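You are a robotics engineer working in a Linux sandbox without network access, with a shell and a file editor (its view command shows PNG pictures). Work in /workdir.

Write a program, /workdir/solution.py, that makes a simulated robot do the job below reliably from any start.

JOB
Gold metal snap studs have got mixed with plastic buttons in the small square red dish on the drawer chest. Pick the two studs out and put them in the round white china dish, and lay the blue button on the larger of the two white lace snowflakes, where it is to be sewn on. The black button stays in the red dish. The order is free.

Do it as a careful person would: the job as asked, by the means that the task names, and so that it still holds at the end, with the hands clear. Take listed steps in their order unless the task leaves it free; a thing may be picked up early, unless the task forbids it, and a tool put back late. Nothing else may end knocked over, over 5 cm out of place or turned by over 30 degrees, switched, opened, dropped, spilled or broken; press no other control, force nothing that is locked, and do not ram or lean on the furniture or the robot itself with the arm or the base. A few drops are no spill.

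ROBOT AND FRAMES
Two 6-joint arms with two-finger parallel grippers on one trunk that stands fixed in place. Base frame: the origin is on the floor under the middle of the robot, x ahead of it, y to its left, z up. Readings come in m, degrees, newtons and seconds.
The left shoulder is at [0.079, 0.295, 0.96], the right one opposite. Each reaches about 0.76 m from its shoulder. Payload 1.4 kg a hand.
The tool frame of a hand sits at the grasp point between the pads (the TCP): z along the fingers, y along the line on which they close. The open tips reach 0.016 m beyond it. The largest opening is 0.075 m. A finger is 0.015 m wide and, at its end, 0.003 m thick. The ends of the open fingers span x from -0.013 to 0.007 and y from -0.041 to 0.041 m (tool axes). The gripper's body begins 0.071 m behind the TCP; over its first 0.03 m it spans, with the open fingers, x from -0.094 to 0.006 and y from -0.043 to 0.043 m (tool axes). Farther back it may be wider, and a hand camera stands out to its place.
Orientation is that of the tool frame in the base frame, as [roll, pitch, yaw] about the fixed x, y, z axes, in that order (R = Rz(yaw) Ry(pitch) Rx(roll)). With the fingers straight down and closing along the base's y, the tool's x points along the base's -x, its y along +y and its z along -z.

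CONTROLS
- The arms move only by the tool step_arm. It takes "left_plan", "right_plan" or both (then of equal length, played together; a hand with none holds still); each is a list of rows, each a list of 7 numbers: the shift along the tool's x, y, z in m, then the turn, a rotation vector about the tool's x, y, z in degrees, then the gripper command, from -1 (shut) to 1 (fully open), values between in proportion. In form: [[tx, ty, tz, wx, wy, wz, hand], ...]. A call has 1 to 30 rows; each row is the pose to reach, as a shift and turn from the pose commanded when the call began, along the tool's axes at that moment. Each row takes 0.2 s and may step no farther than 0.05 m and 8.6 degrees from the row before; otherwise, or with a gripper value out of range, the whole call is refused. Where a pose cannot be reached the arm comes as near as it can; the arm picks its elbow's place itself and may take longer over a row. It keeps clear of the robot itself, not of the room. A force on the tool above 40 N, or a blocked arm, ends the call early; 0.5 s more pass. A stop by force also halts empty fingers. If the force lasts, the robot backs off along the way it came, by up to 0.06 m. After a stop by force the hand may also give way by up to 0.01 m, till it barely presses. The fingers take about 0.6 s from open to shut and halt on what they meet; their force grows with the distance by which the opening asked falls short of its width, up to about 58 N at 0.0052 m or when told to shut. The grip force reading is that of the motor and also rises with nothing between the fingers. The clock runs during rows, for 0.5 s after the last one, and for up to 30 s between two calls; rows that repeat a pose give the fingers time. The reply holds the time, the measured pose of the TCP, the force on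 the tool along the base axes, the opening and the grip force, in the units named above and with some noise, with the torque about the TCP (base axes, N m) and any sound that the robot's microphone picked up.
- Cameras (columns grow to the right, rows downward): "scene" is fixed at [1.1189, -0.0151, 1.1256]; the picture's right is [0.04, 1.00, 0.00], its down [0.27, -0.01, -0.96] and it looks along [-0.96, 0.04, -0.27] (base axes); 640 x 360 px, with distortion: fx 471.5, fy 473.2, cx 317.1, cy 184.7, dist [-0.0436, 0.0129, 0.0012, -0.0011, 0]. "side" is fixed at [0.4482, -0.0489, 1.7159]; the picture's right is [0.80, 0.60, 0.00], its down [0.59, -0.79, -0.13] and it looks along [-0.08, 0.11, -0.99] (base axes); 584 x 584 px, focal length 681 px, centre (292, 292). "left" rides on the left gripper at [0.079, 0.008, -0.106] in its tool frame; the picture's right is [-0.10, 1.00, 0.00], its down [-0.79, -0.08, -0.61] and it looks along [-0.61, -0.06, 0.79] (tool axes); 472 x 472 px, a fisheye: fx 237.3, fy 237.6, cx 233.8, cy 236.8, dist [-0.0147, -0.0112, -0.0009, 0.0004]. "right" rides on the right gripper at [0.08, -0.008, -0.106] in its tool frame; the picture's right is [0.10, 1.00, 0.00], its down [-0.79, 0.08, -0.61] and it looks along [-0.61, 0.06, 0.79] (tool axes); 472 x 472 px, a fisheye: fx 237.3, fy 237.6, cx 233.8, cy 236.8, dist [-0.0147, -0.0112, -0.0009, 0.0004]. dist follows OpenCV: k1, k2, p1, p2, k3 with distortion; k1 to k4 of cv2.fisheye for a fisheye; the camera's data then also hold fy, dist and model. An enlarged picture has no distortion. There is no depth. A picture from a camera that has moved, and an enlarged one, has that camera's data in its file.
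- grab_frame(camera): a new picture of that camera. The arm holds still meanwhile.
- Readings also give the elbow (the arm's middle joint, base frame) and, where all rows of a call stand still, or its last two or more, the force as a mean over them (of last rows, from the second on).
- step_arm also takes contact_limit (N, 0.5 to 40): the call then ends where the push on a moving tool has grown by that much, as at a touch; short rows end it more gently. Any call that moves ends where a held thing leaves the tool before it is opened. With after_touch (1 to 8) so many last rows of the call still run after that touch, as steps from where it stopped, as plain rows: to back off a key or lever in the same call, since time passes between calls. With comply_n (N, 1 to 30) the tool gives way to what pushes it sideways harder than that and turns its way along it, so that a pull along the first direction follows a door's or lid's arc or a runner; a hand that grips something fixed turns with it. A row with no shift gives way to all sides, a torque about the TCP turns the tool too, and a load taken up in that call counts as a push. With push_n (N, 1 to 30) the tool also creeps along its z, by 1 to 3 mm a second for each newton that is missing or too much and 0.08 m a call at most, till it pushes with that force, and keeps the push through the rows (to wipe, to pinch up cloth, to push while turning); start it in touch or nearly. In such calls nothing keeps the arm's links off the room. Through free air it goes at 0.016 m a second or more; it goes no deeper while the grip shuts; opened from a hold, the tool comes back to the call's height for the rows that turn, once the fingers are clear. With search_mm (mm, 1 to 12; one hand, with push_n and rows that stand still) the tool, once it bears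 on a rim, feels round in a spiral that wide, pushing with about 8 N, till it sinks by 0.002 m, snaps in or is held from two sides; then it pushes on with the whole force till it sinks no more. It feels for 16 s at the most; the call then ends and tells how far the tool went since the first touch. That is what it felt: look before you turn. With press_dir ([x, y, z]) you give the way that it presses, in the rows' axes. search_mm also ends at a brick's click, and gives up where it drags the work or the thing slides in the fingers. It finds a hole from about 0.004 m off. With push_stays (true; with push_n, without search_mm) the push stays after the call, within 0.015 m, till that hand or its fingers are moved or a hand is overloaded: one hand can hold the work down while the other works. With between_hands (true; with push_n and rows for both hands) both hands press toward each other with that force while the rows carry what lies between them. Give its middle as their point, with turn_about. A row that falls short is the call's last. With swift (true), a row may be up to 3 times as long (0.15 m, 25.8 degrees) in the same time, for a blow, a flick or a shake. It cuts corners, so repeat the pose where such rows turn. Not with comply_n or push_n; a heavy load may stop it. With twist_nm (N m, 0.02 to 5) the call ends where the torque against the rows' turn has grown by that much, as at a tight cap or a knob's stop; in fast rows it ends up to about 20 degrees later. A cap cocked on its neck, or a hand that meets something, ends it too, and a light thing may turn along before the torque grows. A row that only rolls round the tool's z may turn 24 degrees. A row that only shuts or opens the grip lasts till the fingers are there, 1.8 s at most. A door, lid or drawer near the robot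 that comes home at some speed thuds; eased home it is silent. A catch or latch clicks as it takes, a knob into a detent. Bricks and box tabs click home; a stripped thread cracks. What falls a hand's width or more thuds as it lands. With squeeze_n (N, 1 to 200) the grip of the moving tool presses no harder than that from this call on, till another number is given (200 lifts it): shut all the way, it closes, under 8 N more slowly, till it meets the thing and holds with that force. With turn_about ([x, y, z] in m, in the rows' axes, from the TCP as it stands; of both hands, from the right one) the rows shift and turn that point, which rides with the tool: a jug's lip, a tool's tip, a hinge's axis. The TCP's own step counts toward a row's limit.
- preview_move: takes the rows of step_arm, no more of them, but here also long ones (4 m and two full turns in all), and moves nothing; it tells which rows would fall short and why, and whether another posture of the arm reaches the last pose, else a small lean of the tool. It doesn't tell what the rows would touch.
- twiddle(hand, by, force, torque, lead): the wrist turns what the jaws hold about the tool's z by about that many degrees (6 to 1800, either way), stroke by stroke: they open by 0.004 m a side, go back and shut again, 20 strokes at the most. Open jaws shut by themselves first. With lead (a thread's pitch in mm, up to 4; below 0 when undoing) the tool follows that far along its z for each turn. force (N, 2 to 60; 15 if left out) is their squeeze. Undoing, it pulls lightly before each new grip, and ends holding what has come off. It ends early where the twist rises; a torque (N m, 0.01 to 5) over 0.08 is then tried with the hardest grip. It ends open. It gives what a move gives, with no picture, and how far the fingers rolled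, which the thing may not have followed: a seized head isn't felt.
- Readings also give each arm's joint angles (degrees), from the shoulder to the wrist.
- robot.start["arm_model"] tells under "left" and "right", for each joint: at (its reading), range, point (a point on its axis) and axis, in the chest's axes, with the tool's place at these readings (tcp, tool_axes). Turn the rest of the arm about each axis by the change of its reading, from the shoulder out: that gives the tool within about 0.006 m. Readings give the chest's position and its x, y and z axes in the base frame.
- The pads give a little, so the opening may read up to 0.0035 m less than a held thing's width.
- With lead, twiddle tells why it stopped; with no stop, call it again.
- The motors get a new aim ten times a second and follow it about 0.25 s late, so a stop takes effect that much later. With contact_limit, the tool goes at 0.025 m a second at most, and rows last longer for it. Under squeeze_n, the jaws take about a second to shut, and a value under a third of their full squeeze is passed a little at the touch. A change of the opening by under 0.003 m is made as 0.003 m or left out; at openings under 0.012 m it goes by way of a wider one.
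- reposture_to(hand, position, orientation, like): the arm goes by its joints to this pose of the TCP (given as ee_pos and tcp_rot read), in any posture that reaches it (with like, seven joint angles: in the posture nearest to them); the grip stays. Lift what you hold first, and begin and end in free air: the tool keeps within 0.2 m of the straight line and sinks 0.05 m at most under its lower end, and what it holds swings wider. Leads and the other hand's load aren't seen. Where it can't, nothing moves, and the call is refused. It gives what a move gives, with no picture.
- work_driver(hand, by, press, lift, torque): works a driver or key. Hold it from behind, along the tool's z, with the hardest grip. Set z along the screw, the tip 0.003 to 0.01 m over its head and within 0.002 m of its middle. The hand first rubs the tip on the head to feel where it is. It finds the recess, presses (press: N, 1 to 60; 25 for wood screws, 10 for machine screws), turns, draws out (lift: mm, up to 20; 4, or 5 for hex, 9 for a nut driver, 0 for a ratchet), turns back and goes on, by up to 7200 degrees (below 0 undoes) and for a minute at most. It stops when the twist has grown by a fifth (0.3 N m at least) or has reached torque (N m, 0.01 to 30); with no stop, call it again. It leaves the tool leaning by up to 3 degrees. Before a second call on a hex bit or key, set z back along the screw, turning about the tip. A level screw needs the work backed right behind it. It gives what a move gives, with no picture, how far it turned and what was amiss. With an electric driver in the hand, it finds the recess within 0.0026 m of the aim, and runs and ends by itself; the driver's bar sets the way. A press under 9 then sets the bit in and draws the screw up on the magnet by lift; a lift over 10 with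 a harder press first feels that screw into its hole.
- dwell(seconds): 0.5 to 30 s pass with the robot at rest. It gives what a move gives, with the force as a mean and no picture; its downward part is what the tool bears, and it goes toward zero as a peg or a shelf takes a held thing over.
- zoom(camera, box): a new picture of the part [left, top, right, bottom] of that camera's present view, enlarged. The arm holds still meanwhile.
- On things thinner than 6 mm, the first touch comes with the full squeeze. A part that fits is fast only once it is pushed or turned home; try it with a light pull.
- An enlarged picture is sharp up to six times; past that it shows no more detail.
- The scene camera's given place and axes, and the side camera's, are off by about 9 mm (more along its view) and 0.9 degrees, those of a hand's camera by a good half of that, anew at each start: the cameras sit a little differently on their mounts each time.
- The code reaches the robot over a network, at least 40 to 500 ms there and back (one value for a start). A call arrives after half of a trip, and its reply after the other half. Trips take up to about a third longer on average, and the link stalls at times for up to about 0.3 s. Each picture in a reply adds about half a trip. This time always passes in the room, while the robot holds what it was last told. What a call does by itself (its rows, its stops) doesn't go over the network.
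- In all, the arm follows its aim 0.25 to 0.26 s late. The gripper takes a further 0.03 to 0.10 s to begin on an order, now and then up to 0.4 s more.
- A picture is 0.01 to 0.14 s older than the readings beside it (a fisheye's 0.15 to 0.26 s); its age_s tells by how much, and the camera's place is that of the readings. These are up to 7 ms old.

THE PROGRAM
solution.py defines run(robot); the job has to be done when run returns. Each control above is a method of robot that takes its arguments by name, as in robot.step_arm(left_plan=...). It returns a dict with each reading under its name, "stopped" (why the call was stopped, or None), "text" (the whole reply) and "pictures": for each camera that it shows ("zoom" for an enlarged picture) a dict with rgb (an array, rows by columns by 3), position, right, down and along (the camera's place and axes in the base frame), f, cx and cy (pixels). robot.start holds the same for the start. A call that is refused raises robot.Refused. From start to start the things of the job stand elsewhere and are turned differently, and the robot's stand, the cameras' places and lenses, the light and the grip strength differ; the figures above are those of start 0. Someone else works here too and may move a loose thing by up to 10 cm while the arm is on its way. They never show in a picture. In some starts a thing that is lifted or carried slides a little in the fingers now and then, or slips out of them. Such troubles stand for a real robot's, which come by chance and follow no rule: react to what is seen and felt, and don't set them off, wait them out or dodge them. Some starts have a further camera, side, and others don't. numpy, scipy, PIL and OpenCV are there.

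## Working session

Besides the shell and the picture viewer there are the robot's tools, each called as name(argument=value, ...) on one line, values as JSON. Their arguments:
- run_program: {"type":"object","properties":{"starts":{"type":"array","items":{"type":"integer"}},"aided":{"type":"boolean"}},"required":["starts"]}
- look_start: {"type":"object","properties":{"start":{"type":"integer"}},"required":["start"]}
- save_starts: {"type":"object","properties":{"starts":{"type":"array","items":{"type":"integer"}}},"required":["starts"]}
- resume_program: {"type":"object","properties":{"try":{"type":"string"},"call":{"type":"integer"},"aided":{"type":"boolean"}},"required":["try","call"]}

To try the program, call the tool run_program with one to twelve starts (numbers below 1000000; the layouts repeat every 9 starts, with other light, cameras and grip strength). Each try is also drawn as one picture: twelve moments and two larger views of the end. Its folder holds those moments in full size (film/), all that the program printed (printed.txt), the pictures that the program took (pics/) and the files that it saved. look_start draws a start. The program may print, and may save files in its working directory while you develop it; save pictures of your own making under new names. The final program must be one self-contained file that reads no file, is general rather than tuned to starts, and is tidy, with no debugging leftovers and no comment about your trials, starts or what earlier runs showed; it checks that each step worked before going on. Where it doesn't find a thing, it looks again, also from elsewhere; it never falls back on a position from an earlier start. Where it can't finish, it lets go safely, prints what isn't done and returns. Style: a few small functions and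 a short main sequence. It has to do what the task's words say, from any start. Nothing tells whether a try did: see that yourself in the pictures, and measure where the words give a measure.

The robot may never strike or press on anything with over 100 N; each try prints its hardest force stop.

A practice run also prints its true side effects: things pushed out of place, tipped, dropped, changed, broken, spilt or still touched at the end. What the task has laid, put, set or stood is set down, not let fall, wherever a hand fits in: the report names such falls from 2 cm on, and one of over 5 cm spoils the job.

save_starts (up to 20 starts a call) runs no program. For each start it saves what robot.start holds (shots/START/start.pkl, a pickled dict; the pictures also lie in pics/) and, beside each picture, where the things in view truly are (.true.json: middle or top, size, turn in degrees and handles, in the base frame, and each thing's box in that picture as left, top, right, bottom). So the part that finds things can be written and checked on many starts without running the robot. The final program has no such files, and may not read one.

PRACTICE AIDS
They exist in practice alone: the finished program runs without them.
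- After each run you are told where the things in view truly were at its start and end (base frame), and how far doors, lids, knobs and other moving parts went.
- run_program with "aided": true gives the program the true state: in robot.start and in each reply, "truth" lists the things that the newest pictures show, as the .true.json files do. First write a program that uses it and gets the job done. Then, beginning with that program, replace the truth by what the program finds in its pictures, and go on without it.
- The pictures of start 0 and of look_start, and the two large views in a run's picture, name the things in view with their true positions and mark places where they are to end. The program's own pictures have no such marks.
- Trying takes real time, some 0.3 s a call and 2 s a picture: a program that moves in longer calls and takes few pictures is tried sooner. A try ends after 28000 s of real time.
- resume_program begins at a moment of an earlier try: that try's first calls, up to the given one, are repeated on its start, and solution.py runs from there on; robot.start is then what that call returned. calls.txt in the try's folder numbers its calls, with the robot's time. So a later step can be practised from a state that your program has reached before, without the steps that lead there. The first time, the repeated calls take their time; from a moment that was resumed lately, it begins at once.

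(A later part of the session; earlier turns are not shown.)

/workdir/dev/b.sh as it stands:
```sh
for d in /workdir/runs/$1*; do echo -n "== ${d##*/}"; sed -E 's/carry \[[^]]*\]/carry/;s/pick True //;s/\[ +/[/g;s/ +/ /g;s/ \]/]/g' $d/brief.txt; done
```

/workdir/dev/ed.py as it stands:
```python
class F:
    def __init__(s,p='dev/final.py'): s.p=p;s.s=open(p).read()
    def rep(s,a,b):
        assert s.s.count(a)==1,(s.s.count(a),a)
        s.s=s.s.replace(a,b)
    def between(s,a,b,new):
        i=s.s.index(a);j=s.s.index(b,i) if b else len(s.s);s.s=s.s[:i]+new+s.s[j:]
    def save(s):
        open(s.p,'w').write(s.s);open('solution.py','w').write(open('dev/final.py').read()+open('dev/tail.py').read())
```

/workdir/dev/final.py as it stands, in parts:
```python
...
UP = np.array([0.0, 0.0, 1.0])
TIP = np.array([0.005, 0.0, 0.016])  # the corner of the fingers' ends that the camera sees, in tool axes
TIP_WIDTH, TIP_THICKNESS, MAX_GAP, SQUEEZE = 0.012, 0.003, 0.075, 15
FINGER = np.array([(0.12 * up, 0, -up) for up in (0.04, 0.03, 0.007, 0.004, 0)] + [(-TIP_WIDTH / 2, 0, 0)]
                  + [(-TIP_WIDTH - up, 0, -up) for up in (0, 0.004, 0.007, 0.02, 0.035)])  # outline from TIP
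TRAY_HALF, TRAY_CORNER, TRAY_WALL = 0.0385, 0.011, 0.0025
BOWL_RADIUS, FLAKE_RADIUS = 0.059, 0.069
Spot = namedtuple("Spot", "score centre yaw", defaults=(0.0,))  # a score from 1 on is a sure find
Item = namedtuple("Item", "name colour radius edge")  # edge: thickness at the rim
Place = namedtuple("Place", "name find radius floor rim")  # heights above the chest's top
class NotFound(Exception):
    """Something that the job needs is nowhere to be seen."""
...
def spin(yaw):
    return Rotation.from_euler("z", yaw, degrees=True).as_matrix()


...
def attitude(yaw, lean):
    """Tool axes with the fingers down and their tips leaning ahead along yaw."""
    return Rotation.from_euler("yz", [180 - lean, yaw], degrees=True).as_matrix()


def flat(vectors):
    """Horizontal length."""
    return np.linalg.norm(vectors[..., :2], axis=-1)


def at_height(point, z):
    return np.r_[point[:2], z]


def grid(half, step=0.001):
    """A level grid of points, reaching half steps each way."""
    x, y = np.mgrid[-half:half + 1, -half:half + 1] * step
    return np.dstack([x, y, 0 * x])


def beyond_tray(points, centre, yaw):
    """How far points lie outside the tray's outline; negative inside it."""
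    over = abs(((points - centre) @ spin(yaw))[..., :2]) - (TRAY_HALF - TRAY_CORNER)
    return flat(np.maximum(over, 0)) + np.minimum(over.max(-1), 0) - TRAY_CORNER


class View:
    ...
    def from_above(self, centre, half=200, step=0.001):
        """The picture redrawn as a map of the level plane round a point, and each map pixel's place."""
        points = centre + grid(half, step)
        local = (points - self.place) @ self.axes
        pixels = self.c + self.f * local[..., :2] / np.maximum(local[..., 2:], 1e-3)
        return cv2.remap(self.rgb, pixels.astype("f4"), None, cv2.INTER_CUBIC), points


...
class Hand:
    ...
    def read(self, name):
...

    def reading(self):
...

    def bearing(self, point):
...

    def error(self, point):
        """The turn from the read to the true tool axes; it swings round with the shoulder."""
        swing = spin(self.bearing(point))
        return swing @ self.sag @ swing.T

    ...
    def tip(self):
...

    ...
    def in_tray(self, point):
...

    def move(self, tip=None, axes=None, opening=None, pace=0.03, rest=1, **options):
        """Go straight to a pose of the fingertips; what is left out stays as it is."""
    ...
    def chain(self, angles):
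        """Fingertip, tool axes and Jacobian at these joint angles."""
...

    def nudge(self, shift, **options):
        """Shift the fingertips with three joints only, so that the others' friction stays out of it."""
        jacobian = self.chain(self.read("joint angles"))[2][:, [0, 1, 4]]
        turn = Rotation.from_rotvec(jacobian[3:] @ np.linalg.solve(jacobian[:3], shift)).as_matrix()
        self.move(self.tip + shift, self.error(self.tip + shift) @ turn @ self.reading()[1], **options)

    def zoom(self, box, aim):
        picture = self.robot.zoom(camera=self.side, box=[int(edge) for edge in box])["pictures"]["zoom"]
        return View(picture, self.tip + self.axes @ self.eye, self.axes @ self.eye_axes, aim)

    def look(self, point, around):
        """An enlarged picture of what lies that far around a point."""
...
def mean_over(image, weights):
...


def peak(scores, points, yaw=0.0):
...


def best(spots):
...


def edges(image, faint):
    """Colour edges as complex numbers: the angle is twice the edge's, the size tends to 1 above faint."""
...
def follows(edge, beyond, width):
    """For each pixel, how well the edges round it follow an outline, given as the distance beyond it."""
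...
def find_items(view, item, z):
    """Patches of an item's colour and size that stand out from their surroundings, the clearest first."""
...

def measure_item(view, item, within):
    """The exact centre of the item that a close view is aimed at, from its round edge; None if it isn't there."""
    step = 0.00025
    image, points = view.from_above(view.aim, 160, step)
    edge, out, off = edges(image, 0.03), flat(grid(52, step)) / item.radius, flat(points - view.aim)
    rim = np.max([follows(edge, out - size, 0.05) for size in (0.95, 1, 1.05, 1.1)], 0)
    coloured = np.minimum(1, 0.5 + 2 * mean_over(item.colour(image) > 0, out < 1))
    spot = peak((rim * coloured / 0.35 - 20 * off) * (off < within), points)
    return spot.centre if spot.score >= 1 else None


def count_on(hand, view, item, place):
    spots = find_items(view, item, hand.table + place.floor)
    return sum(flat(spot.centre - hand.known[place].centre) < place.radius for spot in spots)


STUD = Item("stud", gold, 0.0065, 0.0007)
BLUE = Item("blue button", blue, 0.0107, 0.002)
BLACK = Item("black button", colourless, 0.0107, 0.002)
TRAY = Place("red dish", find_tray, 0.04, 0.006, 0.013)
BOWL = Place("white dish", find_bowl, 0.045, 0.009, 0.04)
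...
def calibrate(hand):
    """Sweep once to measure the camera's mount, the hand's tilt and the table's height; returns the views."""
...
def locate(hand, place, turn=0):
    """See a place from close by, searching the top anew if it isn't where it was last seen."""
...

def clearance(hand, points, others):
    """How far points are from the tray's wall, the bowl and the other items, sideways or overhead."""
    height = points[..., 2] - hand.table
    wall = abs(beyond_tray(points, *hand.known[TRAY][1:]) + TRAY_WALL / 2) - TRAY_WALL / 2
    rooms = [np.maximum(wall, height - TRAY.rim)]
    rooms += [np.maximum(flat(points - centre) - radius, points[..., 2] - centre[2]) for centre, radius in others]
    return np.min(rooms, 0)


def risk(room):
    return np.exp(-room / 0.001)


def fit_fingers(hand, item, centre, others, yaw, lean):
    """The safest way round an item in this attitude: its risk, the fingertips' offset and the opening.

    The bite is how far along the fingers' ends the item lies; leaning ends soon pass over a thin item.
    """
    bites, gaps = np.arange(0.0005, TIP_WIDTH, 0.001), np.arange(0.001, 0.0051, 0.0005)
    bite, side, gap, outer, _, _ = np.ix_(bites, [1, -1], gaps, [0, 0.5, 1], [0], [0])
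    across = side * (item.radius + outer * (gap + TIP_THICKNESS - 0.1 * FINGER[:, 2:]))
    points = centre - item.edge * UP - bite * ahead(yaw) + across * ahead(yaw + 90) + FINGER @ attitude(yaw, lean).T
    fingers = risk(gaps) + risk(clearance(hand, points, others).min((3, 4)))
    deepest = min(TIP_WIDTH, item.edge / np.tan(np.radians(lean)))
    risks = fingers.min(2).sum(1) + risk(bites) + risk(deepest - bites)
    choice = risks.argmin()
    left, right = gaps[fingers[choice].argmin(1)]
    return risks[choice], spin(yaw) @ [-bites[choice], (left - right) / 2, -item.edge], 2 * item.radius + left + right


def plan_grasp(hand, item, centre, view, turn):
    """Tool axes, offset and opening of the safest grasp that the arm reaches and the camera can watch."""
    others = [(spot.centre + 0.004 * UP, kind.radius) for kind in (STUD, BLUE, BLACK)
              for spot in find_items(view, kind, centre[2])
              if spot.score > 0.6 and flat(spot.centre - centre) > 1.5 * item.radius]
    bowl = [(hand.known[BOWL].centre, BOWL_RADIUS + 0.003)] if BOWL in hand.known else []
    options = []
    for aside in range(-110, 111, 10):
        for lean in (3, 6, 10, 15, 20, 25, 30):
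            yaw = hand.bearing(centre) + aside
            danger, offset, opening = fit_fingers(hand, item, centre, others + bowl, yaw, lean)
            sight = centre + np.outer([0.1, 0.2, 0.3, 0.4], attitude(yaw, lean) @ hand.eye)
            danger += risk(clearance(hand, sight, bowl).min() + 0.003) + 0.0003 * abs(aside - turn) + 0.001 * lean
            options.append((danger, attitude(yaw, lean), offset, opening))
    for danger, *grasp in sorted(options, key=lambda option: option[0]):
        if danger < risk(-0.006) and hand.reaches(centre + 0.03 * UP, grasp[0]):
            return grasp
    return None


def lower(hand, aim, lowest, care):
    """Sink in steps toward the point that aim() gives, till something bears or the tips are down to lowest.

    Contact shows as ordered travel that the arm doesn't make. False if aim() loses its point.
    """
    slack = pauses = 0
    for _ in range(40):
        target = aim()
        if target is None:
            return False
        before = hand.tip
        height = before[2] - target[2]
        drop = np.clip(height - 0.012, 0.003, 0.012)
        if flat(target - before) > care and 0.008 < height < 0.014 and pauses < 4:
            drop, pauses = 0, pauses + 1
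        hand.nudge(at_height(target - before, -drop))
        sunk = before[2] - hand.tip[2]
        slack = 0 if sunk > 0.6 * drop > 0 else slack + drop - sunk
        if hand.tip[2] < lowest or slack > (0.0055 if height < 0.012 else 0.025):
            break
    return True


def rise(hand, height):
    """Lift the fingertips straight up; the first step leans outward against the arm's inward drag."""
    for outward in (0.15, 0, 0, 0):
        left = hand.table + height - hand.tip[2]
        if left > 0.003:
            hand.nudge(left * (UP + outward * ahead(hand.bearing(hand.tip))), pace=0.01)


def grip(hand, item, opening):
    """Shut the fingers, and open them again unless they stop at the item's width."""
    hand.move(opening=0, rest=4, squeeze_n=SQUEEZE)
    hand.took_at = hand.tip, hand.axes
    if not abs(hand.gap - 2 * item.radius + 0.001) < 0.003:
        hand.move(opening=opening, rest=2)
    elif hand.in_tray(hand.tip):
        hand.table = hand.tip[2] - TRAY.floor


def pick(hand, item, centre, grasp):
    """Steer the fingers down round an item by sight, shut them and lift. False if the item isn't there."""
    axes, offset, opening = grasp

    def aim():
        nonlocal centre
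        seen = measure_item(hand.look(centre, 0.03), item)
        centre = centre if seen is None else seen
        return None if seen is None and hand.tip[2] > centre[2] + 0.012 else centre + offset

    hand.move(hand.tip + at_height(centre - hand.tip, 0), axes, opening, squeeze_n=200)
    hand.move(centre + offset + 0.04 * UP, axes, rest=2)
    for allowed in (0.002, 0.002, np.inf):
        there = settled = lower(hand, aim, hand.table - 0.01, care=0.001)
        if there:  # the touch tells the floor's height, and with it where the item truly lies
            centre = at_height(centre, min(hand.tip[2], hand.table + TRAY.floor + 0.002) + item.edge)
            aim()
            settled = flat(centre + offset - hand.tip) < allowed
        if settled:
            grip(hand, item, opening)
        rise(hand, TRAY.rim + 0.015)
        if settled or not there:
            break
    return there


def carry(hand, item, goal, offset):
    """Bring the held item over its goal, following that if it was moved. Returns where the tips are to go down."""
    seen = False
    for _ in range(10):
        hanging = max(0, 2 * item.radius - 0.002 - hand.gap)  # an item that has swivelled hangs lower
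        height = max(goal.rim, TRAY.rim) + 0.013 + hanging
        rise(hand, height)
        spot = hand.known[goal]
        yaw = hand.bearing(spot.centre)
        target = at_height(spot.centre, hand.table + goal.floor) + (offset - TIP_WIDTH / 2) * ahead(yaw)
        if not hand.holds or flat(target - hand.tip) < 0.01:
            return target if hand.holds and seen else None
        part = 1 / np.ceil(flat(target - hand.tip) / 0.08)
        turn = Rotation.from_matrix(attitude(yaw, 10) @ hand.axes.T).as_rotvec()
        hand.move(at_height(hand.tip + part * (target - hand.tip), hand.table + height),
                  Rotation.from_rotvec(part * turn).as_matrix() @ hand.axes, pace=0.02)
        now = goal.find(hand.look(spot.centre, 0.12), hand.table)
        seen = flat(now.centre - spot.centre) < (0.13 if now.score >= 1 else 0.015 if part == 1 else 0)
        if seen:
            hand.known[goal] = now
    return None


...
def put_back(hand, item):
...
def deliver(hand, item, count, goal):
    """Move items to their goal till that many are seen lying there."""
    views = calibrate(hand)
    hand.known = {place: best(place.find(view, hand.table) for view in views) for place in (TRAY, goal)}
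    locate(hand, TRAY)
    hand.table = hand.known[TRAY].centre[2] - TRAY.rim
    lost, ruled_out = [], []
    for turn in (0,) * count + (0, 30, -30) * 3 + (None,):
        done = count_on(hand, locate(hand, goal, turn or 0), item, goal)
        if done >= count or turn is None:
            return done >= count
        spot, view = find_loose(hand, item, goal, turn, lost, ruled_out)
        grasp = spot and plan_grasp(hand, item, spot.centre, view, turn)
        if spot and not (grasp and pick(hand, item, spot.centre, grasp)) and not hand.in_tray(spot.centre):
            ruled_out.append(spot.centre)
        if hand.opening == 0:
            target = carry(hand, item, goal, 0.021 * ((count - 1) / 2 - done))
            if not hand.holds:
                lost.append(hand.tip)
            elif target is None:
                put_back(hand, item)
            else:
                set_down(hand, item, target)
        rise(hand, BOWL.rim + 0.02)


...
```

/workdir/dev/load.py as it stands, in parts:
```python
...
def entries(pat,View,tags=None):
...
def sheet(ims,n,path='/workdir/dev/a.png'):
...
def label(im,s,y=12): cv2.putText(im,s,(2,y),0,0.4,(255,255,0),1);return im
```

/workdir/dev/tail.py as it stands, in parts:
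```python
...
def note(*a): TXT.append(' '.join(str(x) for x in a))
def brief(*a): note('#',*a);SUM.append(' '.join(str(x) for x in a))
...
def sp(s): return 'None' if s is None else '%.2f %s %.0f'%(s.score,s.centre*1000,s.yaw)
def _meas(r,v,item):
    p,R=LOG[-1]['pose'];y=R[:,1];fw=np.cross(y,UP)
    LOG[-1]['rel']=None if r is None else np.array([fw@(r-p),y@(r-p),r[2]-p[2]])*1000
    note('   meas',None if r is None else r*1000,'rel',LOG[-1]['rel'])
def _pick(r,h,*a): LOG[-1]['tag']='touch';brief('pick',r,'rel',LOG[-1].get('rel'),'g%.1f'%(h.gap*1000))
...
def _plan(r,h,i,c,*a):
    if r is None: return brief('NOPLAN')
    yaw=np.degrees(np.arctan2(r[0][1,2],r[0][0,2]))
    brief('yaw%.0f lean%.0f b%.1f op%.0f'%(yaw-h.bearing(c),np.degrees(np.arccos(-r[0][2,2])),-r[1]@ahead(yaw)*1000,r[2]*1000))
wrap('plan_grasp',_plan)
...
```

View /workdir/dev/a.png

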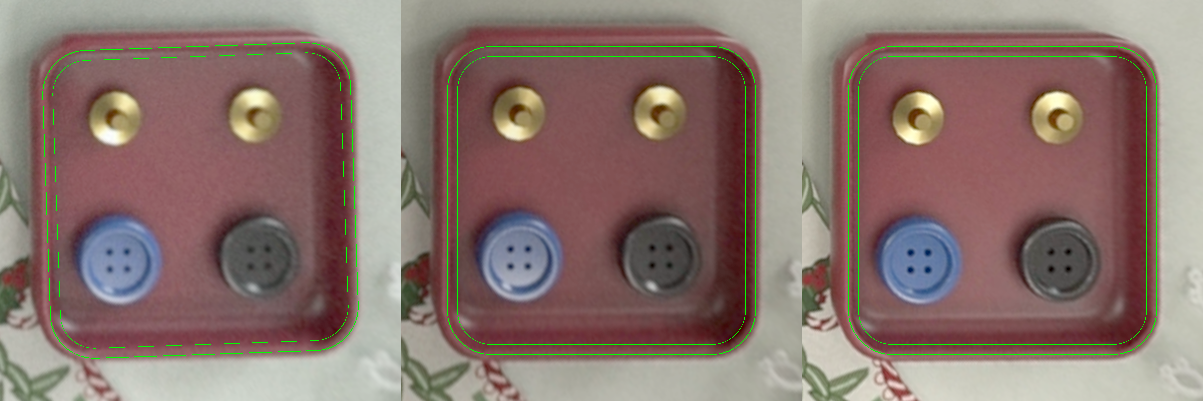

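```bash
cd /workdir && python - <<'E'
import sys;sys.path.insert(0,'dev')
from ed import F
f=F()
f.rep('0.0385, 0.011, 0.0025','0.0385, 0.011, 0.003')
f.between('def measure_item','def count_on','''def measure_item(view, item, within):
    """The item that a close view is aimed at, placed exactly by its round edge and its colour."""
    step = 0.00025
    image, points = view.from_above(view.aim, 170, step)
    edge, mask = edges(image, 0.03), item.colour(image)
    out, off = flat(grid(64, step)) / item.radius, flat(points - view.aim)
    rim = np.max([follows(edge, out - size, 0.05) for size in (0.95, 1, 1.05, 1.1)], 0)
    inside, outside = mean_over(mask, out < 1), mean_over(mask, abs(out - 1.35) < 0.15)
    return peak((rim * np.minimum(3, 1.5 + 5 * inside) + 2 * (inside - outside) - 30 * off) * (off < within), points)


def shows_post(view, centre):
    return abs(edges(view.from_above(centre, 10, 0.0003)[0], 0.05)).mean() > 0.3


''')
f.rep('''BLUE = Item(''','''UPTURNED = STUD._replace(edge=0.0035)  # standing on its post
BLUE = Item(''')
f.rep('# edge: thickness at the rim','# edge: height of its rim')
f.between('    def nudge','    def zoom','''    def swing(self, shift):
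        """How the tool turns when only three joints make a shift."""
        jacobian = self.chain(self.read("joint angles"))[2][:, [0, 1, 4]]
        return Rotation.from_rotvec(jacobian[3:] @ np.linalg.solve(jacobian[:3], shift)).as_matrix()

    def nudge(self, shift, **options):
        """Shift the fingertips with three joints only, so that the others' friction stays out of it."""
        self.move(self.tip + shift, self.error(self.tip + shift) @ self.swing(shift) @ self.reading()[1], **options)

''')
f.rep('''        swing = spin(self.bearing(point))
        return swing @ self.sag @ swing.T''','''        heading = spin(self.bearing(point))
        return heading @ self.sag @ heading.T''')
f.between('def clearance','def risk','''def clearance(hand, points, centre, others):
    """How far points near centre stay from the tray's wall and from other things, sideways or overhead."""
    beyond = beyond_tray(points, *hand.known[TRAY][1:])
    wall = -beyond - TRAY_WALL if hand.in_tray(centre) else beyond
    rooms = [np.maximum(flat(points - top) - radius, points[..., 2] - top[2]) for top, radius in others]
    return np.min([np.maximum(wall, points[..., 2] - hand.table - TRAY.rim), *rooms], 0)


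''')
f.rep("np.arange(0.0005, TIP_WIDTH, 0.001)","np.arange(0, TIP_WIDTH, 0.001)")
f.rep("[1, -1], gaps, [0, 0.5, 1], [0], [0]","[1, -1], gaps, [0, 1], [0], [0]")
f.rep("clearance(hand, points, others).min","clearance(hand, points, centre, others).min")
f.rep("item.edge / np.tan(np.radians(lean))","item.edge / np.tan(np.radians(lean + 3.5))")
f.rep("risk(bites) + risk","risk(bites + 0.0015) + risk")
f.rep("(3, 6, 10, 15, 20, 25, 30)","(0, 3, 7, 12, 18, 24, 30)")
f.rep("np.outer([0.1, 0.2, 0.3, 0.4], attitude","np.outer(np.linspace(0, 0.4, 40), attitude")
f.rep("risk(clearance(hand, sight, bowl).min() + 0.003) + 0.0003 * abs(aside - turn) + 0.001 * lean","risk(clearance(hand, sight, centre, bowl).min()) + 0.0005 * abs(aside - turn) + 0.003 * lean")
f.between('def lower','def rise','''def lower(hand, aim, lowest, care):
    """Sink in steps toward the point that aim() gives, till something bears or the tips are down to lowest.

    Contact shows as ordered travel that the arm doesn't make. False if aim() loses its point.
    """
    slack, pauses = -0.02, 0  # at first the joints' friction may swallow this much
    for _ in range(40):
        target = aim()
        if target is None:
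            return False
        before = hand.tip
        height = before[2] - target[2]
        aside = (target - before) * (slack < 0.002)  # steering while in touch would drag things along
        drop = np.clip(height - 0.012, 0.003, 0.012)
        if flat(aside) > care and 0.009 < height < 0.015 and pauses < 4:
            drop, pauses = 0, pauses + 1
        hand.nudge(at_height(aside, -drop))
        sunk = before[2] - hand.tip[2]
        slack = 0 if sunk > 0.6 * drop > 0 else slack + drop - sunk
        if hand.tip[2] < lowest or slack > max(0.0055, 1.2 * drop):
            break
    return True


''')
f.between('def grip','def carry','''def grip(hand, item, opening):
    """Shut the fingers and ease the squeeze, or open them again if what stops them can't be the item."""
    hand.move(opening=0, rest=4, squeeze_n=SQUEEZE)
    hand.took_at = hand.tip, hand.axes
    if 0.5 < hand.gap / item.radius < 2.1:
        hand.move(rest=2, squeeze_n=HOLD)
    else:
        hand.move(opening=opening, rest=2)


def pick(hand, item, centre, grasp):
    """Steer the fingers down round an item by sight, shut them and lift. False if the item isn't there."""
    axes, offset, opening = grasp
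    within = 0.028

    def aim():
        nonlocal centre, within
        spot = measure_item(hand.look(centre, 0.03), item, within)
        if spot.score >= 1:
            centre, within = spot.centre, 0.01
        return centre + offset if spot.score >= 1 or hand.tip[2] < centre[2] + 0.012 else None

    hand.move(hand.tip + at_height(centre - hand.tip, 0), axes, opening, squeeze_n=200)
    hand.move(centre + offset + 0.04 * UP, hand.swing(0.04 * UP) @ axes, rest=2)
    for allowed in (0.0025, 0.0025, np.inf):
        there = settled = lower(hand, aim, hand.table - 0.01, care=0.001)
        if there:  # the touch tells the floor's height, and with it where the item truly lies
            centre = at_height(centre, min(hand.tip[2], hand.table + TRAY.floor + 0.004) + item.edge)
            aim()
            settled = flat(centre + offset - hand.tip) < allowed
        if settled:
            grip(hand, item, opening)
        if hand.holds and hand.in_tray(centre):
            hand.table = hand.tip[2] - TRAY.floor
        rise(hand, TRAY.rim + 0.015)
        if settled or not there:
            break
    return there


''')
f.rep("TIP_WIDTH, TIP_THICKNESS, MAX_GAP, SQUEEZE = 0.012, 0.003, 0.075, 15","TIP_WIDTH, TIP_THICKNESS, MAX_GAP = 0.012, 0.003, 0.075\nSQUEEZE, HOLD = 15, 5  # newtons")
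f.rep('''        grasp = spot and plan_grasp(hand, item, spot.centre, view, turn)
        if spot and not (grasp and pick(hand, item, spot.centre, grasp)) and not hand.in_tray(spot.centre):
            ruled_out.append(spot.centre)
''','''        if spot and not fetch(hand, item, spot.centre, view, turn) and not hand.in_tray(spot.centre):
            ruled_out.append(spot.centre)
''')
f.rep('def carry(','''def fetch(hand, item, centre, view, turn):
    """Plan and make the grasp of an item seen in a view. False if there is none, or no way to it."""
    if item is STUD and not shows_post(view, centre):
        item = UPTURNED
    sight = view.place - centre
    centre = centre + sight * item.edge / sight[2]
    grasp = plan_grasp(hand, item, centre, view, turn)
    return grasp is not None and pick(hand, item, centre, grasp)


def carry(''')
f.save()
t=F('dev/tail.py')
t.rep("def _meas(r,v,item):\n","def _meas(r,v,item,w):\n    sc=r.score;r=r.centre if sc>=1 else None\n")
t.rep("note('   meas',","note('   meas %.2f'%sc,")
t.rep("    brief('yaw%.0f lean","    brief('UP '*(i is UPTURNED)+'yaw%.0f lean")
t.save()
E
cat > dev/t14.py <<'E'
import sys,time;sys.path.insert(0,'dev')
from final import *
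from load import entries,sheet,label
P=[];E=[];N=[];rng=np.random.default_rng(0)
for pat in('runs/008_start[23][27]','runs/010_start[14]'):
  for l,v in entries(pat,View,('pick','lower','touch','locate','count')):
    if l['side']!='right': continue
    if l['tag']=='locate':
        for s in find_items(v,STUD,l['table']+0.006)[:2]:
            if flat(s.centre-v.aim)<0.045: E.append((abs(edges(v.from_above(s.centre,10,0.0003)[0],0.05)).mean(),s.score,v.from_above(s.centre,40,0.0003)[0]))
    if l['tag'] in('locate','count'):
        if rng.random()<0.5:
            for s in find_items(v,STUD,l['table']+0.006):
                if flat(s.centre-v.aim)>0.07 and flat(s.centre-v.aim)<0.13:
                    a=v.aim;v.aim=s.centre;N.append((round(s.score,2),round(measure_item(v,STUD,0.028).score,2)));v.aim=a
    elif rng.random()<0.3 or l['tag']=='touch':
        s=measure_item(v,STUD,0.028);P.append((s.score,1000*flat(s.centre-v.aim),v.from_above(s.centre,40,0.0003)[0]))
print(len(P),np.percentile([p[0] for p in P],[0,1,5,50]).round(2),'neg',sorted(N)[::-1][:12])
P.sort(key=lambda p:p[0]);E.sort(key=lambda p:p[0]);print(np.round([e[0] for e in E],2)[:45])
ims=[label(cv2.circle(p[2].copy(),(40,40),25,(0,255,0)),'%.2f %.0f'%p[:2]) for p in P[:18]]+[label(p[2].copy(),'%.2f %.2f'%p[:2]) for p in E[5:41]]
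sheet(ims,18)
E
python dev/t14.py
```

```text
306 [2.   2.31 3.07 3.96] neg [(0.67, 1.51), (0.67, 1.28), (0.67, 1.18), (0.63, 1.46), (0.62, 1.41), (0.61, 1.2), (0.59, 1.57), (0.58, 1.07), (0.57, 1.37), (0.52, 1.25), (0.51, 1.37), (0.48, 1.55)]
[0.01 0.01 0.01 0.02 0.02 0.02 0.02 0.02 0.02 0.03 0.03 0.03 0.03 0.03
 0.03 0.03 0.03 0.03 0.04 0.04 0.04 0.05 0.05 0.06 0.07 0.56 0.59 0.6
 0.6  0.61 0.61 0.61 0.61 0.61 0.61 0.61 0.61 0.61 0.61 0.61 0.62 0.62
 0.62 0.62 0.62]
```

View /workdir/dev/a.png

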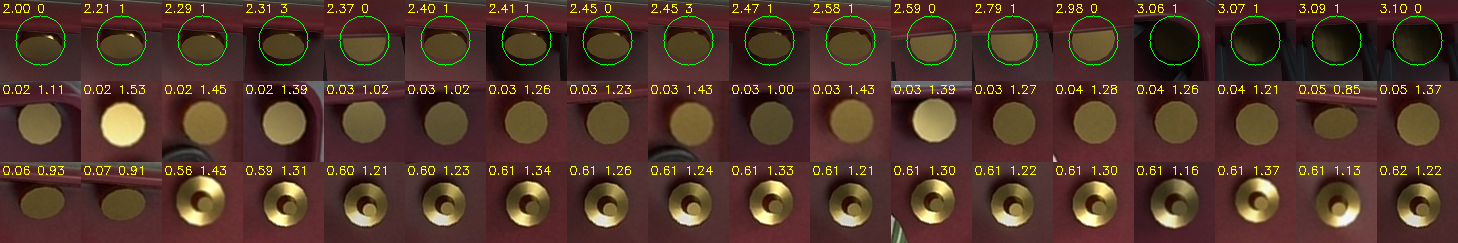

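```bash
cd /workdir && python - <<'E'
import sys;sys.path.insert(0,'dev')
from ed import F
f=F()
f.between('def measure_item','def shows_post','''def measure_item(view, item, guess, within):
    """The item near a guess, placed exactly by its round edge and its colour."""
    step = 0.00025
    image, points = view.from_above(guess, 64 + int(within / step), step)
    edge, mask = edges(image, 0.03), item.colour(image)
    out, off = flat(grid(64, step)) / item.radius, flat(points - guess)
    rim = np.max([follows(edge, out - size, 0.05) for size in (0.95, 1, 1.05, 1.1)], 0)
    inside, outside = mean_over(mask, out < 1), mean_over(mask, abs(out - 1.35) < 0.15)
    return peak((rim * np.minimum(1.8, 0.9 + 3 * inside) + 1.2 * (inside - outside) - 15 * off) * (off < within), points)


''')
f.rep("measure_item(hand.look(centre, 0.03), item, within)","measure_item(hand.look(centre, 0.03), item, centre, within)")
f.save()
t=F('dev/tail.py')
t.rep("def _meas(r,v,item,w):\n","def _meas(r,v,item,g,w):\n")
t.save()
E
cat > dev/exp2.py <<'E'

# ---- squeeze experiment
def deliver(hand,item,count,goal):
    global HOLD
    if hand.side=='left': raise NotFound('skip')
    views=calibrate(hand)
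    hand.known={p:best(p.find(v,hand.table) for v in views) for p in (TRAY,goal)}
    locate(hand,TRAY);hand.table=hand.known[TRAY].centre[2]-TRAY.rim;brief('seen floor %.1f'%((hand.table+TRAY.floor)*1000))
    trials=[(4,7,5),(4,7,15),(8,5,5),(8,5,15),(15,3,5),(15,3,15),(4,7,5),(4,7,15),(8,5,5),(8,5,15),(-3,3,5),(-3,3,15)]
    home=None
    for n in range(17):
        if not trials: break
        view=locate(hand,TRAY)
        spots=[s for s in find_items(view,item,hand.table+TRAY.floor) if hand.in_tray(s.centre)]
        if not spots: brief('none');break
        spot=min(spots[:2],key=lambda s:flat(s.centre-hand.pivot));wall=-1000*beyond_tray(spot.centre,*hand.known[TRAY][1:])-3
        if home is None or wall<12 or not shows_post(view,spot.centre):
            HOLD=5;brief('\n  plan wall %.0f'%wall);fetch(hand,item,spot.centre,view,0)
        else:
            lean,bite,HOLD=trials.pop(0);brief('\n  lean',lean,'bite',bite,'HOLD',HOLD)
            g=plan_grasp(hand,item,spot.centre,view,0);SUM.pop()
            yaw=np.degrees(np.arctan2(-g[0][0,1],g[0][1,1]))
            pick(hand,item,spot.centre,(attitude(yaw,lean),spin(yaw)@[-bite/1000,0,-item.edge],g[2]))
        R=hand.took_at[1];brief('lean%.1f roll%.1f'%(np.degrees(np.arcsin(-R[2,0])),np.degrees(np.arcsin(R[2,1]))))
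        if home is None: home=spot.centre-hand.known[TRAY].centre
        if hand.holds:
            tip,ax=hand.took_at;hand.took_at=tip+at_height(home+hand.known[TRAY].centre-spot.centre,0),ax
            for _ in range(3): hand.move(rest=8)
            brief('then g%.1f f%.1f'%(hand.gap*1000,hand.read('finger_force')))
            put_back(hand,item)
        rise(hand,BOWL.rim+0.02)
    return True
E
python - <<'E'
import sys;sys.path.insert(0,'/workdir/dev')
import os;os.chdir('/workdir')
from ed import F
t=F('dev/tail.py');t.rep("np.arctan2(r[0][1,2],r[0][0,2])","np.arctan2(-r[0][0,1],r[0][1,1])");t.rep("np.arccos(-r[0][2,2])","np.arcsin(-r[0][2,0])");t.save()
E
cat dev/final.py dev/tail.py dev/exp2.py > solution.py; python -m pyflakes dev/final.py 2>&1 | head
```

```text
python3.13: No module named pyflakes
```

run_program(starts=[7,4,1], aided=true)

```text
start 7: the program ran to its end; ended at 860 s after 786 calls; force stops 0; side effects: none; picture: runs/011_start7/film.png
truly, at the start (base frame, m): snap stud middle [0.382, -0.022, 0.767], turned -90.0 degrees; bead dish middle [0.412, -0.277, 0.779], turned 5.0 degrees; snap stud middle [0.382, -0.058, 0.767], turned -90.0 degrees; button middle [0.418, -0.058, 0.767], turned -90.0 degrees; large lace snowflake middle [0.42, 0.141, 0.763], turned -78.0 degrees; stud dish middle [0.4, -0.04, 0.767], turned -90.0 degrees; button middle [0.418, -0.022, 0.766], turned -90.0 degrees; christmas stocking middle [0.5, -0.111, 0.762], its own corners [[0.512, 0.119, 0.763], [0.382, -0.266, 0.761], [0.681, -0.054, 0.763], [0.593, 0.074, 0.764]], 100% lying open; small lace snowflake middle [0.466, 0.045, 0.763], turned -85.0 degrees; top chest drawer middle [0.518, -0.02, 0.684], slid to 0.0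 (shut 0.0, open 0.344); lace bowl middle [0.63, -0.241, 0.778], turned -78.0 degrees; tumbler ruler middle [0.683, 0.101, 0.859], turned -62.0 degrees; quilted placemat middle [0.63, 0.077, 0.761], its own corners [[0.422, 0.225, 0.762], [0.564, -0.154, 0.762], [0.849, -0.068, 0.762], [0.694, 0.31, 0.762]], 100% lying open
truly, at the end (base frame, m): snap stud middle [0.38, -0.043, 0.767], turned -85.0 degrees; bead dish middle [0.412, -0.277, 0.779], turned 5.0 degrees; snap stud middle [0.38, -0.08, 0.767], turned -65.0 degrees; button middle [0.413, -0.074, 0.767], turned -89.0 degrees; large lace snowflake middle [0.42, 0.141, 0.763], turned -78.0 degrees; stud dish middle [0.405, -0.071, 0.767], turned -84.0 degrees; button middle [0.407, -0.045, 0.766], turned -88.0 degrees; christmas stocking middle [0.5, -0.111, 0.762], its own corners [[0.512, 0.119, 0.763], [0.382, -0.266, 0.761], [0.681, -0.054, 0.763], [0.592, 0.074, 0.764]], 100% lying open; small lace snowflake middle [0.466, 0.045, 0.763], turned -85.0 degrees; lace house middle [0.524, -0.543, 0.813], turned -57.0 degrees; lace bowl middle [0.63, -0.241, 0.778], turned -78.0 degrees; table runner middle [0.443, -0.605, 0.746], its own corners [[-0.01, -0.427, 0.746], [-0.01, -0.79, 0.746], [0.896, -0.79, 0.746], [0.896, -0.412, 0.746]], 100% lying open; lace card middle [0.648, -0.514, 0.819], turned -90.0 degrees; tumbler ruler middle [0.683, 0.101, 0.859], turned -62.0 degrees
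truly, parts that move: top chest drawer slides from 0 (shut) to 344 (open) mm: 0 at the start, 0 to 0 on the way, 0 at the end; second chest drawer slides from 0 (shut) to 344 (open) mm: 0 at the start, 0 to 0 on the way, 0 at the end; third chest drawer slides from 0 (shut) to 344 (open) mm: 0 at the start, 0 to 0 on the way, 0 at the end
Not done: moving the blue button, as the skip is not to be found.

start 4: the program ran to its end; ended at 1213 s after 873 calls; force stops 0; side effects: none; picture: runs/011_start4/film.png
truly, at the start (base frame, m): snap stud middle [0.432, -0.022, 0.767], turned -90.0 degrees; bead dish middle [0.473, -0.259, 0.78], turned -176.0 degrees; snap stud middle [0.432, -0.058, 0.767], turned -90.0 degrees; button middle [0.468, -0.058, 0.767], turned -90.0 degrees; large lace snowflake middle [0.47, 0.141, 0.763], turned -78.0 degrees; button middle [0.468, -0.022, 0.766], turned -90.0 degrees; stud dish middle [0.45, -0.04, 0.767], turned -90.0 degrees; small lace snowflake middle [0.516, 0.045, 0.763], turned -85.0 degrees; christmas stocking middle [0.55, -0.111, 0.762], its own corners [[0.562, 0.119, 0.763], [0.431, -0.266, 0.762], [0.731, -0.054, 0.763], [0.643, 0.074, 0.764]], 100% lying open; top chest drawer middle [0.568, -0.02, 0.684], slid to 0.0 (shut 0.0, open 0.344); tumbler ruler middle [0.733, 0.101, 0.859], turned -62.0 degrees; quilted placemat middle [0.68, 0.077, 0.761], its own corners [[0.472, 0.225, 0.762], [0.614, -0.154, 0.762], [0.899, -0.068, 0.762], [0.744, 0.31, 0.762]], 100% lying open
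truly, at the end (base frame, m): snap stud middle [0.439, -0.016, 0.766], turned -51.0 degrees; bead dish middle [0.474, -0.259, 0.78], turned -177.0 degrees; snap stud middle [0.444, -0.054, 0.766], turned -138.0 degrees; button middle [0.477, -0.054, 0.766], turned -81.0 degrees; large lace snowflake middle [0.47, 0.141, 0.763], turned -78.0 degrees; stud dish middle [0.461, -0.036, 0.766], turned -84.0 degrees; button middle [0.468, -0.021, 0.766], turned -74.0 degrees; christmas stocking middle [0.55, -0.111, 0.762], its own corners [[0.562, 0.119, 0.763], [0.431, -0.265, 0.763], [0.731, -0.054, 0.763], [0.642, 0.074, 0.764]], 100% lying open; small lace snowflake middle [0.516, 0.046, 0.763], turned -84.0 degrees; lace house middle [0.574, -0.543, 0.813], turned -57.0 degrees; table runner middle [0.493, -0.605, 0.746], its own corners [[0.04, -0.428, 0.746], [0.04, -0.79, 0.746], [0.946, -0.79, 0.746], [0.946, -0.412, 0.746]], 100% lying open; lace bowl middle [0.68, -0.241, 0.778], turned -78.0 degrees
truly, parts that move: top chest drawer slides from 0 (shut) to 344 (open) mm: 0 at the start, 0 to 0 on the way, 0 at the end; second chest drawer slides from 0 (shut) to 344 (open) mm: 0 at the start, 0 to 0 on the way, 0 at the end; third chest drawer slides from 0 (shut) to 344 (open) mm: 0 at the start, 0 to 0 on the way, 0 at the end
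Not done: moving the blue button, as the skip is not to be found.

start 1: the program ran to its end; ended at 959 s after 874 calls; force stops 0; side effects: none; picture: runs/011_start1/film.png
truly, at the start (base frame, m): snap stud middle [0.432, 0.028, 0.767], turned -90.0 degrees; bead dish middle [0.46, -0.198, 0.78], turned 158.0 degrees; snap stud middle [0.432, -0.008, 0.767], turned -90.0 degrees; button middle [0.468, -0.008, 0.767], turned -90.0 degrees; large lace snowflake middle [0.47, 0.191, 0.763], turned -78.0 degrees; stud dish middle [0.45, 0.01, 0.767], turned -90.0 degrees; button middle [0.468, 0.028, 0.766], turned -90.0 degrees; small lace snowflake middle [0.516, 0.095, 0.763], turned -85.0 degrees; christmas stocking middle [0.55, -0.061, 0.762], its own corners [[0.562, 0.169, 0.763], [0.431, -0.216, 0.762], [0.731, -0.004, 0.763], [0.643, 0.124, 0.764]], 100% lying open; top chest drawer middle [0.568, 0.03, 0.684], slid to 0.0 (shut 0.0, open 0.344); lace bowl middle [0.68, -0.191, 0.778], turned -78.0 degrees; quilted placemat middle [0.68, 0.127, 0.761], its own corners [[0.472, 0.275, 0.762], [0.614, -0.104, 0.762], [0.899, -0.018, 0.762], [0.744, 0.36, 0.762]], 100% lying open; tumbler ruler middle [0.733, 0.151, 0.859], turned -62.0 degrees
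truly, at the end (base frame, m): snap stud middle [0.421, 0.023, 0.766], turned -87.0 degrees; bead dish middle [0.46, -0.198, 0.78], turned 158.0 degrees; snap stud middle [0.423, -0.02, 0.767], turned 105.0 degrees; button middle [0.451, -0.006, 0.767], turned -88.0 degrees; large lace snowflake middle [0.47, 0.191, 0.763], turned -78.0 degrees; small lace snowflake middle [0.516, 0.095, 0.763], turned -85.0 degrees; lace house middle [0.574, -0.493, 0.813], turned -57.0 degrees; button middle [0.441, 0.02, 0.766], turned -84.0 degrees; stud dish middle [0.445, -0.006, 0.767], turned -88.0 degrees; table runner middle [0.493, -0.555, 0.746], its own corners [[0.04, -0.378, 0.746], [0.04, -0.74, 0.746], [0.946, -0.74, 0.746], [0.946, -0.362, 0.746]], 100% lying open; christmas stocking middle [0.55, -0.061, 0.762], its own corners [[0.562, 0.169, 0.763], [0.431, -0.216, 0.762], [0.731, -0.004, 0.763], [0.642, 0.124, 0.764]], 100% lying open; lace card middle [0.698, -0.464, 0.819], turned -90.0 degrees; lace bowl middle [0.68, -0.191, 0.778], turned -78.0 degrees
truly, parts that move: top chest drawer slides from 0 (shut) to 344 (open) mm: 0 at the start, 0 to 0 on the way, 0 at the end; second chest drawer slides from 0 (shut) to 344 (open) mm: 0 at the start, 0 to 0 on the way, 0 at the end; third chest drawer slides from 0 (shut) to 344 (open) mm: 0 at the start, 0 to 0 on the way, 0 at the end; fourth chest drawer slides from 0 (shut) to 344 (open) mm: -0 at the start, -0 to -0 on the way, -0 at the end
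Not done: moving the blue button, as the skip is not to be found.
```

```bash
cd /workdir && sh dev/b.sh 011 | sed -E 's/\| rel z[0-9.]+ F[-0-9.]+ \| PUTBACK//; s/\|//g; s/ +/ /g; s/z7([0-9][0-9])/z\1/g'
```

```text
== 011_start1
 right table 760 sag [0. 0. 0.] eye [71.2 -10.7 -111.6] seen floor 768.0 
 plan wall 16 yaw20 lean0 b2.0 op22 z65.4 shut g11.5 rel [1.4 0.4 0.7] g8.7 lean0.3 roll-0.0 then g8.7 f4.6 
 lean 4 bite 7 HOLD 5 z65.8 z66.1 z65.3 shut g11.8 rel [6.1 -0.8 0.7] g9.0 lean3.5 roll0.3 then g9.0 f3.6 STOP 149.8 lower stopped in row 2 (right hand): the held thing left [429.1 -1.8 770.8] LOST 149.8 lower [429.1 -1.8 770.8] PUTBACK 
 lean 4 bite 7 HOLD 15 z66.8 shut g11.5 shut g11.5 rel [5.2 -0.5 0.7] g7.7 lean4.3 roll0.8 then g7.7 f33.4 
 lean 8 bite 5 HOLD 5 z66.0 shut g3.7 rel [4.7 -1.1 0.7] g4.0 lean8.6 roll0.4 then g4.0 f7.8 
 plan wall 18 UP yaw50 lean0 b4.0 op21 z64.6 shut g11.8 rel [3.4 -1.3 3.5] g11.8 lean-0.3 roll-0.2 then g11.8 f7.2 
 plan wall 15 UP yaw10 lean0 b2.0 op19 z65.5 z65.0 shut g11.8 rel [-0.1 -0.6 3.5] g11.8 lean0.2 roll-0.2 then g11.8 f5.9 
 plan wall 12 UP yaw-30 lean0 b3.0 op22 z65.7 shut g11.8 rel [1.8 -0.4 3.5] g12.1 lean0.5 roll0.7 then g12.1 f6.5 
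 plan wall 17 UP yaw-30 lean0 b5.0 op22 z65.3 shut g11.8 rel [2.9 -0.7 3.5] g11.8 lean0.4 roll1.2 then g11.8 f20.2 
 plan wall 16 UP yaw-30 lean0 b5.0 op23 z65.9 z65.7 shut g11.8 rel [3.9 -0.1 3.5] g11.8 lean-0.0 roll0.6 then g11.8 f19.7 
 plan wall 14 UP yaw-30 lean0 b4.0 op23 z65.9 shut g11.8 rel [1.7 -0.6 3.5] g11.8 lean0.6 roll1.0 then g11.8 f20.1 
 plan wall 16 UP yaw-30 lean0 b5.0 op23 z65.8 shut g11.8 rel [3.2 -0.3 3.5] g11.8 lean0.6 roll0.8 then g11.8 f19.6 
 plan wall 17 UP yaw-20 lean0 b5.0 op23 z65.3 shut g11.5 rel [3. -1. 3.5] g11.5 lean0.1 roll0.6 then g11.5 f19.1 
 plan wall 17 UP yaw-20 lean0 b4.0 op23 z65.5 shut g11.8 rel [2.2 -0.3 3.5] g11.8 lean0.6 roll0.9 then g11.8 f18.6 
 plan wall 15 UP yaw-30 lean0 b5.0 op23 z65.6 shut g11.5 rel [3.4 0.3 3.5] g11.5 lean-0.2 roll0.7 then g11.5 f20.7 
 plan wall 16 UP yaw-30 lean0 b5.0 op22 z65.5 shut g11.8 rel [3. -0.4 3.5] g11.8 lean-0.5 roll0.5 then g11.8 f8.9 
 plan wall 16 UP yaw-20 lean0 b4.0 op23 z65.5 z65.9 shut g11.8 rel [4.3 0.3 3.5] g12.1 lean-0.1 roll0.5 then g12.1 f7.5 
 plan wall 16 UP yaw-30 lean0 b6.0 op23 z65.6 shut g11.8 rel [4. -0.2 3.5] g11.8 lean0.1 roll0.4 then g11.8 f19.5 
== 011_start4
 right table 760 sag [0. 0. 0.] eye [76.2 -7. -127.2] seen floor 762.3 
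 plan wall 17 yaw10 lean0 b3.0 op21 z64.5 shut g11.8 rel [0.6 -0.2 0.7] g12.0 lean0.9 roll-0.1 then g12.0 f7.6 
 lean 4 bite 7 HOLD 5 z64.1 shut g11.2 STOP 127.9 rise stopped in row 4 (right hand): the held thing left [428.5 -59.7 765.9] rel [6.8 -1.4 0.7] g3.5 lean4.7 roll-0.4 then g3.7 f22.0 
 plan wall 10 UP yaw-30 lean0 b2.0 op22 z64.4 shut g12.0 rel [0.6 -0.7 3.5] g12.0 lean1.4 roll0.7 then g12.0 f6.4 
 plan wall 14 UP yaw20 lean0 b1.0 op20 z64.7 shut g11.8 rel [0.2 -0.6 3.5] g12.0 lean1.1 roll-0.4 then g12.0 f6.8 
 plan wall 16 UP yaw0 lean0 b2.0 op22 z64.3 shut g11.5 rel [2.6 -0.5 3.5] g11.5 lean1.3 roll-0.2 then g11.5 f20.5 
 plan wall 16 UP yaw-30 lean0 b5.0 op22 z64.4 shut g12.0 rel [5.3 -1. 3.5] g12.0 lean1.2 roll0.8 then g12.0 f6.1 
 plan wall 16 UP yaw0 lean0 b2.0 op20 z64.4 shut g11.8 rel [1.2 -1.1 3.5] g12.0 lean1.2 roll-0.0 then g12.0 f6.9 
 plan wall 18 UP yaw-30 lean0 b5.0 op22 z65.0 shut g11.5 rel [3.6 -0.2 3.5] g11.5 lean1.0 roll0.6 then g11.5 f21.5 
 plan wall 16 UP yaw0 lean0 b2.0 op20 z64.5 shut g11.8 rel [0.6 -0.4 3.5] g12.0 lean1.3 roll-0.1 then g12.0 f6.7 
 plan wall 15 UP yaw50 lean0 b3.0 op20 z65.1 shut g11.8 rel [2.6 0.5 3.5] g12.0 lean0.3 roll-0.6 then g12.0 f6.6 
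 plan wall 13 UP yaw-30 lean0 b4.0 op22 z63.9 z64.4 shut g12.0 rel [2. -1. 3.5] g12.0 lean1.1 roll0.7 then g12.0 f6.3 
 plan wall 16 UP yaw60 lean0 b6.0 op22 z65.4 z65.3 shut g4.0 rel [6.3 -0.6 3.5] g4.3 lean2.0 roll-4.0 then g4.3 f7.5 
 plan wall 15 UP yaw50 lean0 b4.0 op20 z65.0 shut g11.8 rel [3.4 -0.5 3.5] g11.8 lean-0.1 roll-0.4 then g11.8 f18.6 
 plan wall 13 UP yaw-30 lean0 b4.0 op22 z64.2 shut g12.0 rel [3.6 -0.5 3.5] g12.0 lean0.6 roll0.5 then g12.0 f6.5 
 plan wall 15 UP yaw60 lean0 b6.0 op21 z64.4 z64.5 shut g12.0 rel [4.9 -0.1 3.5] g12.0 lean-0.2 roll-0.4 then g12.0 f6.5 
 plan wall 17 UP yaw-30 lean0 b5.0 op22 z64.1 shut g11.5 rel [4.6 -0.5 3.5] g11.5 lean0.7 roll0.8 then g11.5 f21.2 
 plan wall 13 UP yaw0 lean0 b1.0 op19 z64.6 shut g11.2 rel [-1.4 -0.3 3.5] g11.2 lean1.6 roll-0.0 then g11.2 f21.4 
== 011_start7
 right table 760 sag [0. 0. 0.] eye [73.6 -8.9 -127.8] seen floor 771.2 
 plan wall 17 yaw0 lean0 b3.0 op22 z65.6 shut g11.2 rel [4.1 -0.3 0.7] g8.2 lean-1.7 roll0.0 then g8.2 f5.0 
 lean 4 bite 7 HOLD 5 z65.9 z65.4 shut g11.7 rel [7. -0.1 0.7] g11.7 lean3.0 roll0.0 then g11.7 f20.6 
 lean 4 bite 7 HOLD 15 z65.7 shut g11.7 shut g11.7 rel [6. 0.9 0.7] g11.7 lean3.2 roll0.1 then g11.7 f20.7 
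 lean 8 bite 5 HOLD 5 z66.9 shut g11.5 rel [2.9 -0.1 0.7] g8.8 lean8.2 roll-0.0 then g8.8 f3.5 
 lean 8 bite 5 HOLD 15 z66.7 shut g11.5 shut g11.5 rel [4.7 0.3 0.7] g11.5 lean7.8 roll-0.1 then g11.5 f22.0 
 lean 15 bite 3 HOLD 5 z68.3 z68.4 shut g11.2 STOP 357.0 rise stopped in row 4 (right hand): the held thing left [381.9 -52.3 772.6] rel [3.4 0. 0.7] g3.5 lean14.8 roll-0.1 then g3.5 f22.5 
 plan wall 12 yaw-30 lean0 b4.0 op23 z66.0 shut g11.4 rel [4.8 0. 0.7] g8.6 lean-0.8 roll0.1 then g8.6 f4.6 
 lean 15 bite 3 HOLD 15 z68.3 z68.7 shut g11.8 shut g11.8 rel [1.4 -0.6 0.7] g11.8 lean15.2 roll0.2 then g11.8 f15.1 
 lean 4 bite 7 HOLD 5 z65.9 shut g11.7 rel [7.8 0.3 0.7] g11.7 lean3.2 roll-0.1 then g11.7 f19.7 
 lean 4 bite 7 HOLD 15 z66.1 shut g11.7 shut g11.7 rel [6.1 0.3 0.7] g11.7 lean3.4 roll-0.0 then g11.7 f19.9 
 lean 8 bite 5 HOLD 5 z67.2 z67.3 shut g11.5 rel [4.3 -1. 0.7] g9.0 lean7.2 roll-0.6 then g9.0 f3.2 
 lean 8 bite 5 HOLD 15 z66.5 shut g11.7 shut g11.7 rel [2.8 -0.8 0.7] g11.7 lean7.8 roll0.2 then g11.7 f21.3 
 lean -3 bite 3 HOLD 5 z66.0 shut g0.0 rel [1.5 -0. 0.7] g23.0 lean-3.2 roll0.3 
 plan wall 11 yaw-30 lean0 b4.0 op23 z66.1 shut g7.7 rel [3.5 -0.1 0.7] g7.7 lean-1.1 roll-0.1 then g7.7 f38.1 
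 lean -3 bite 3 HOLD 15 z65.7 STOP 850.4 pick stopped in row 2 (right hand): the held thing left [376.2 -70.6 771.8] shut g1.1 rel [4.5 0.5 0.7] g23.0 lean-4.8 roll0.4
```

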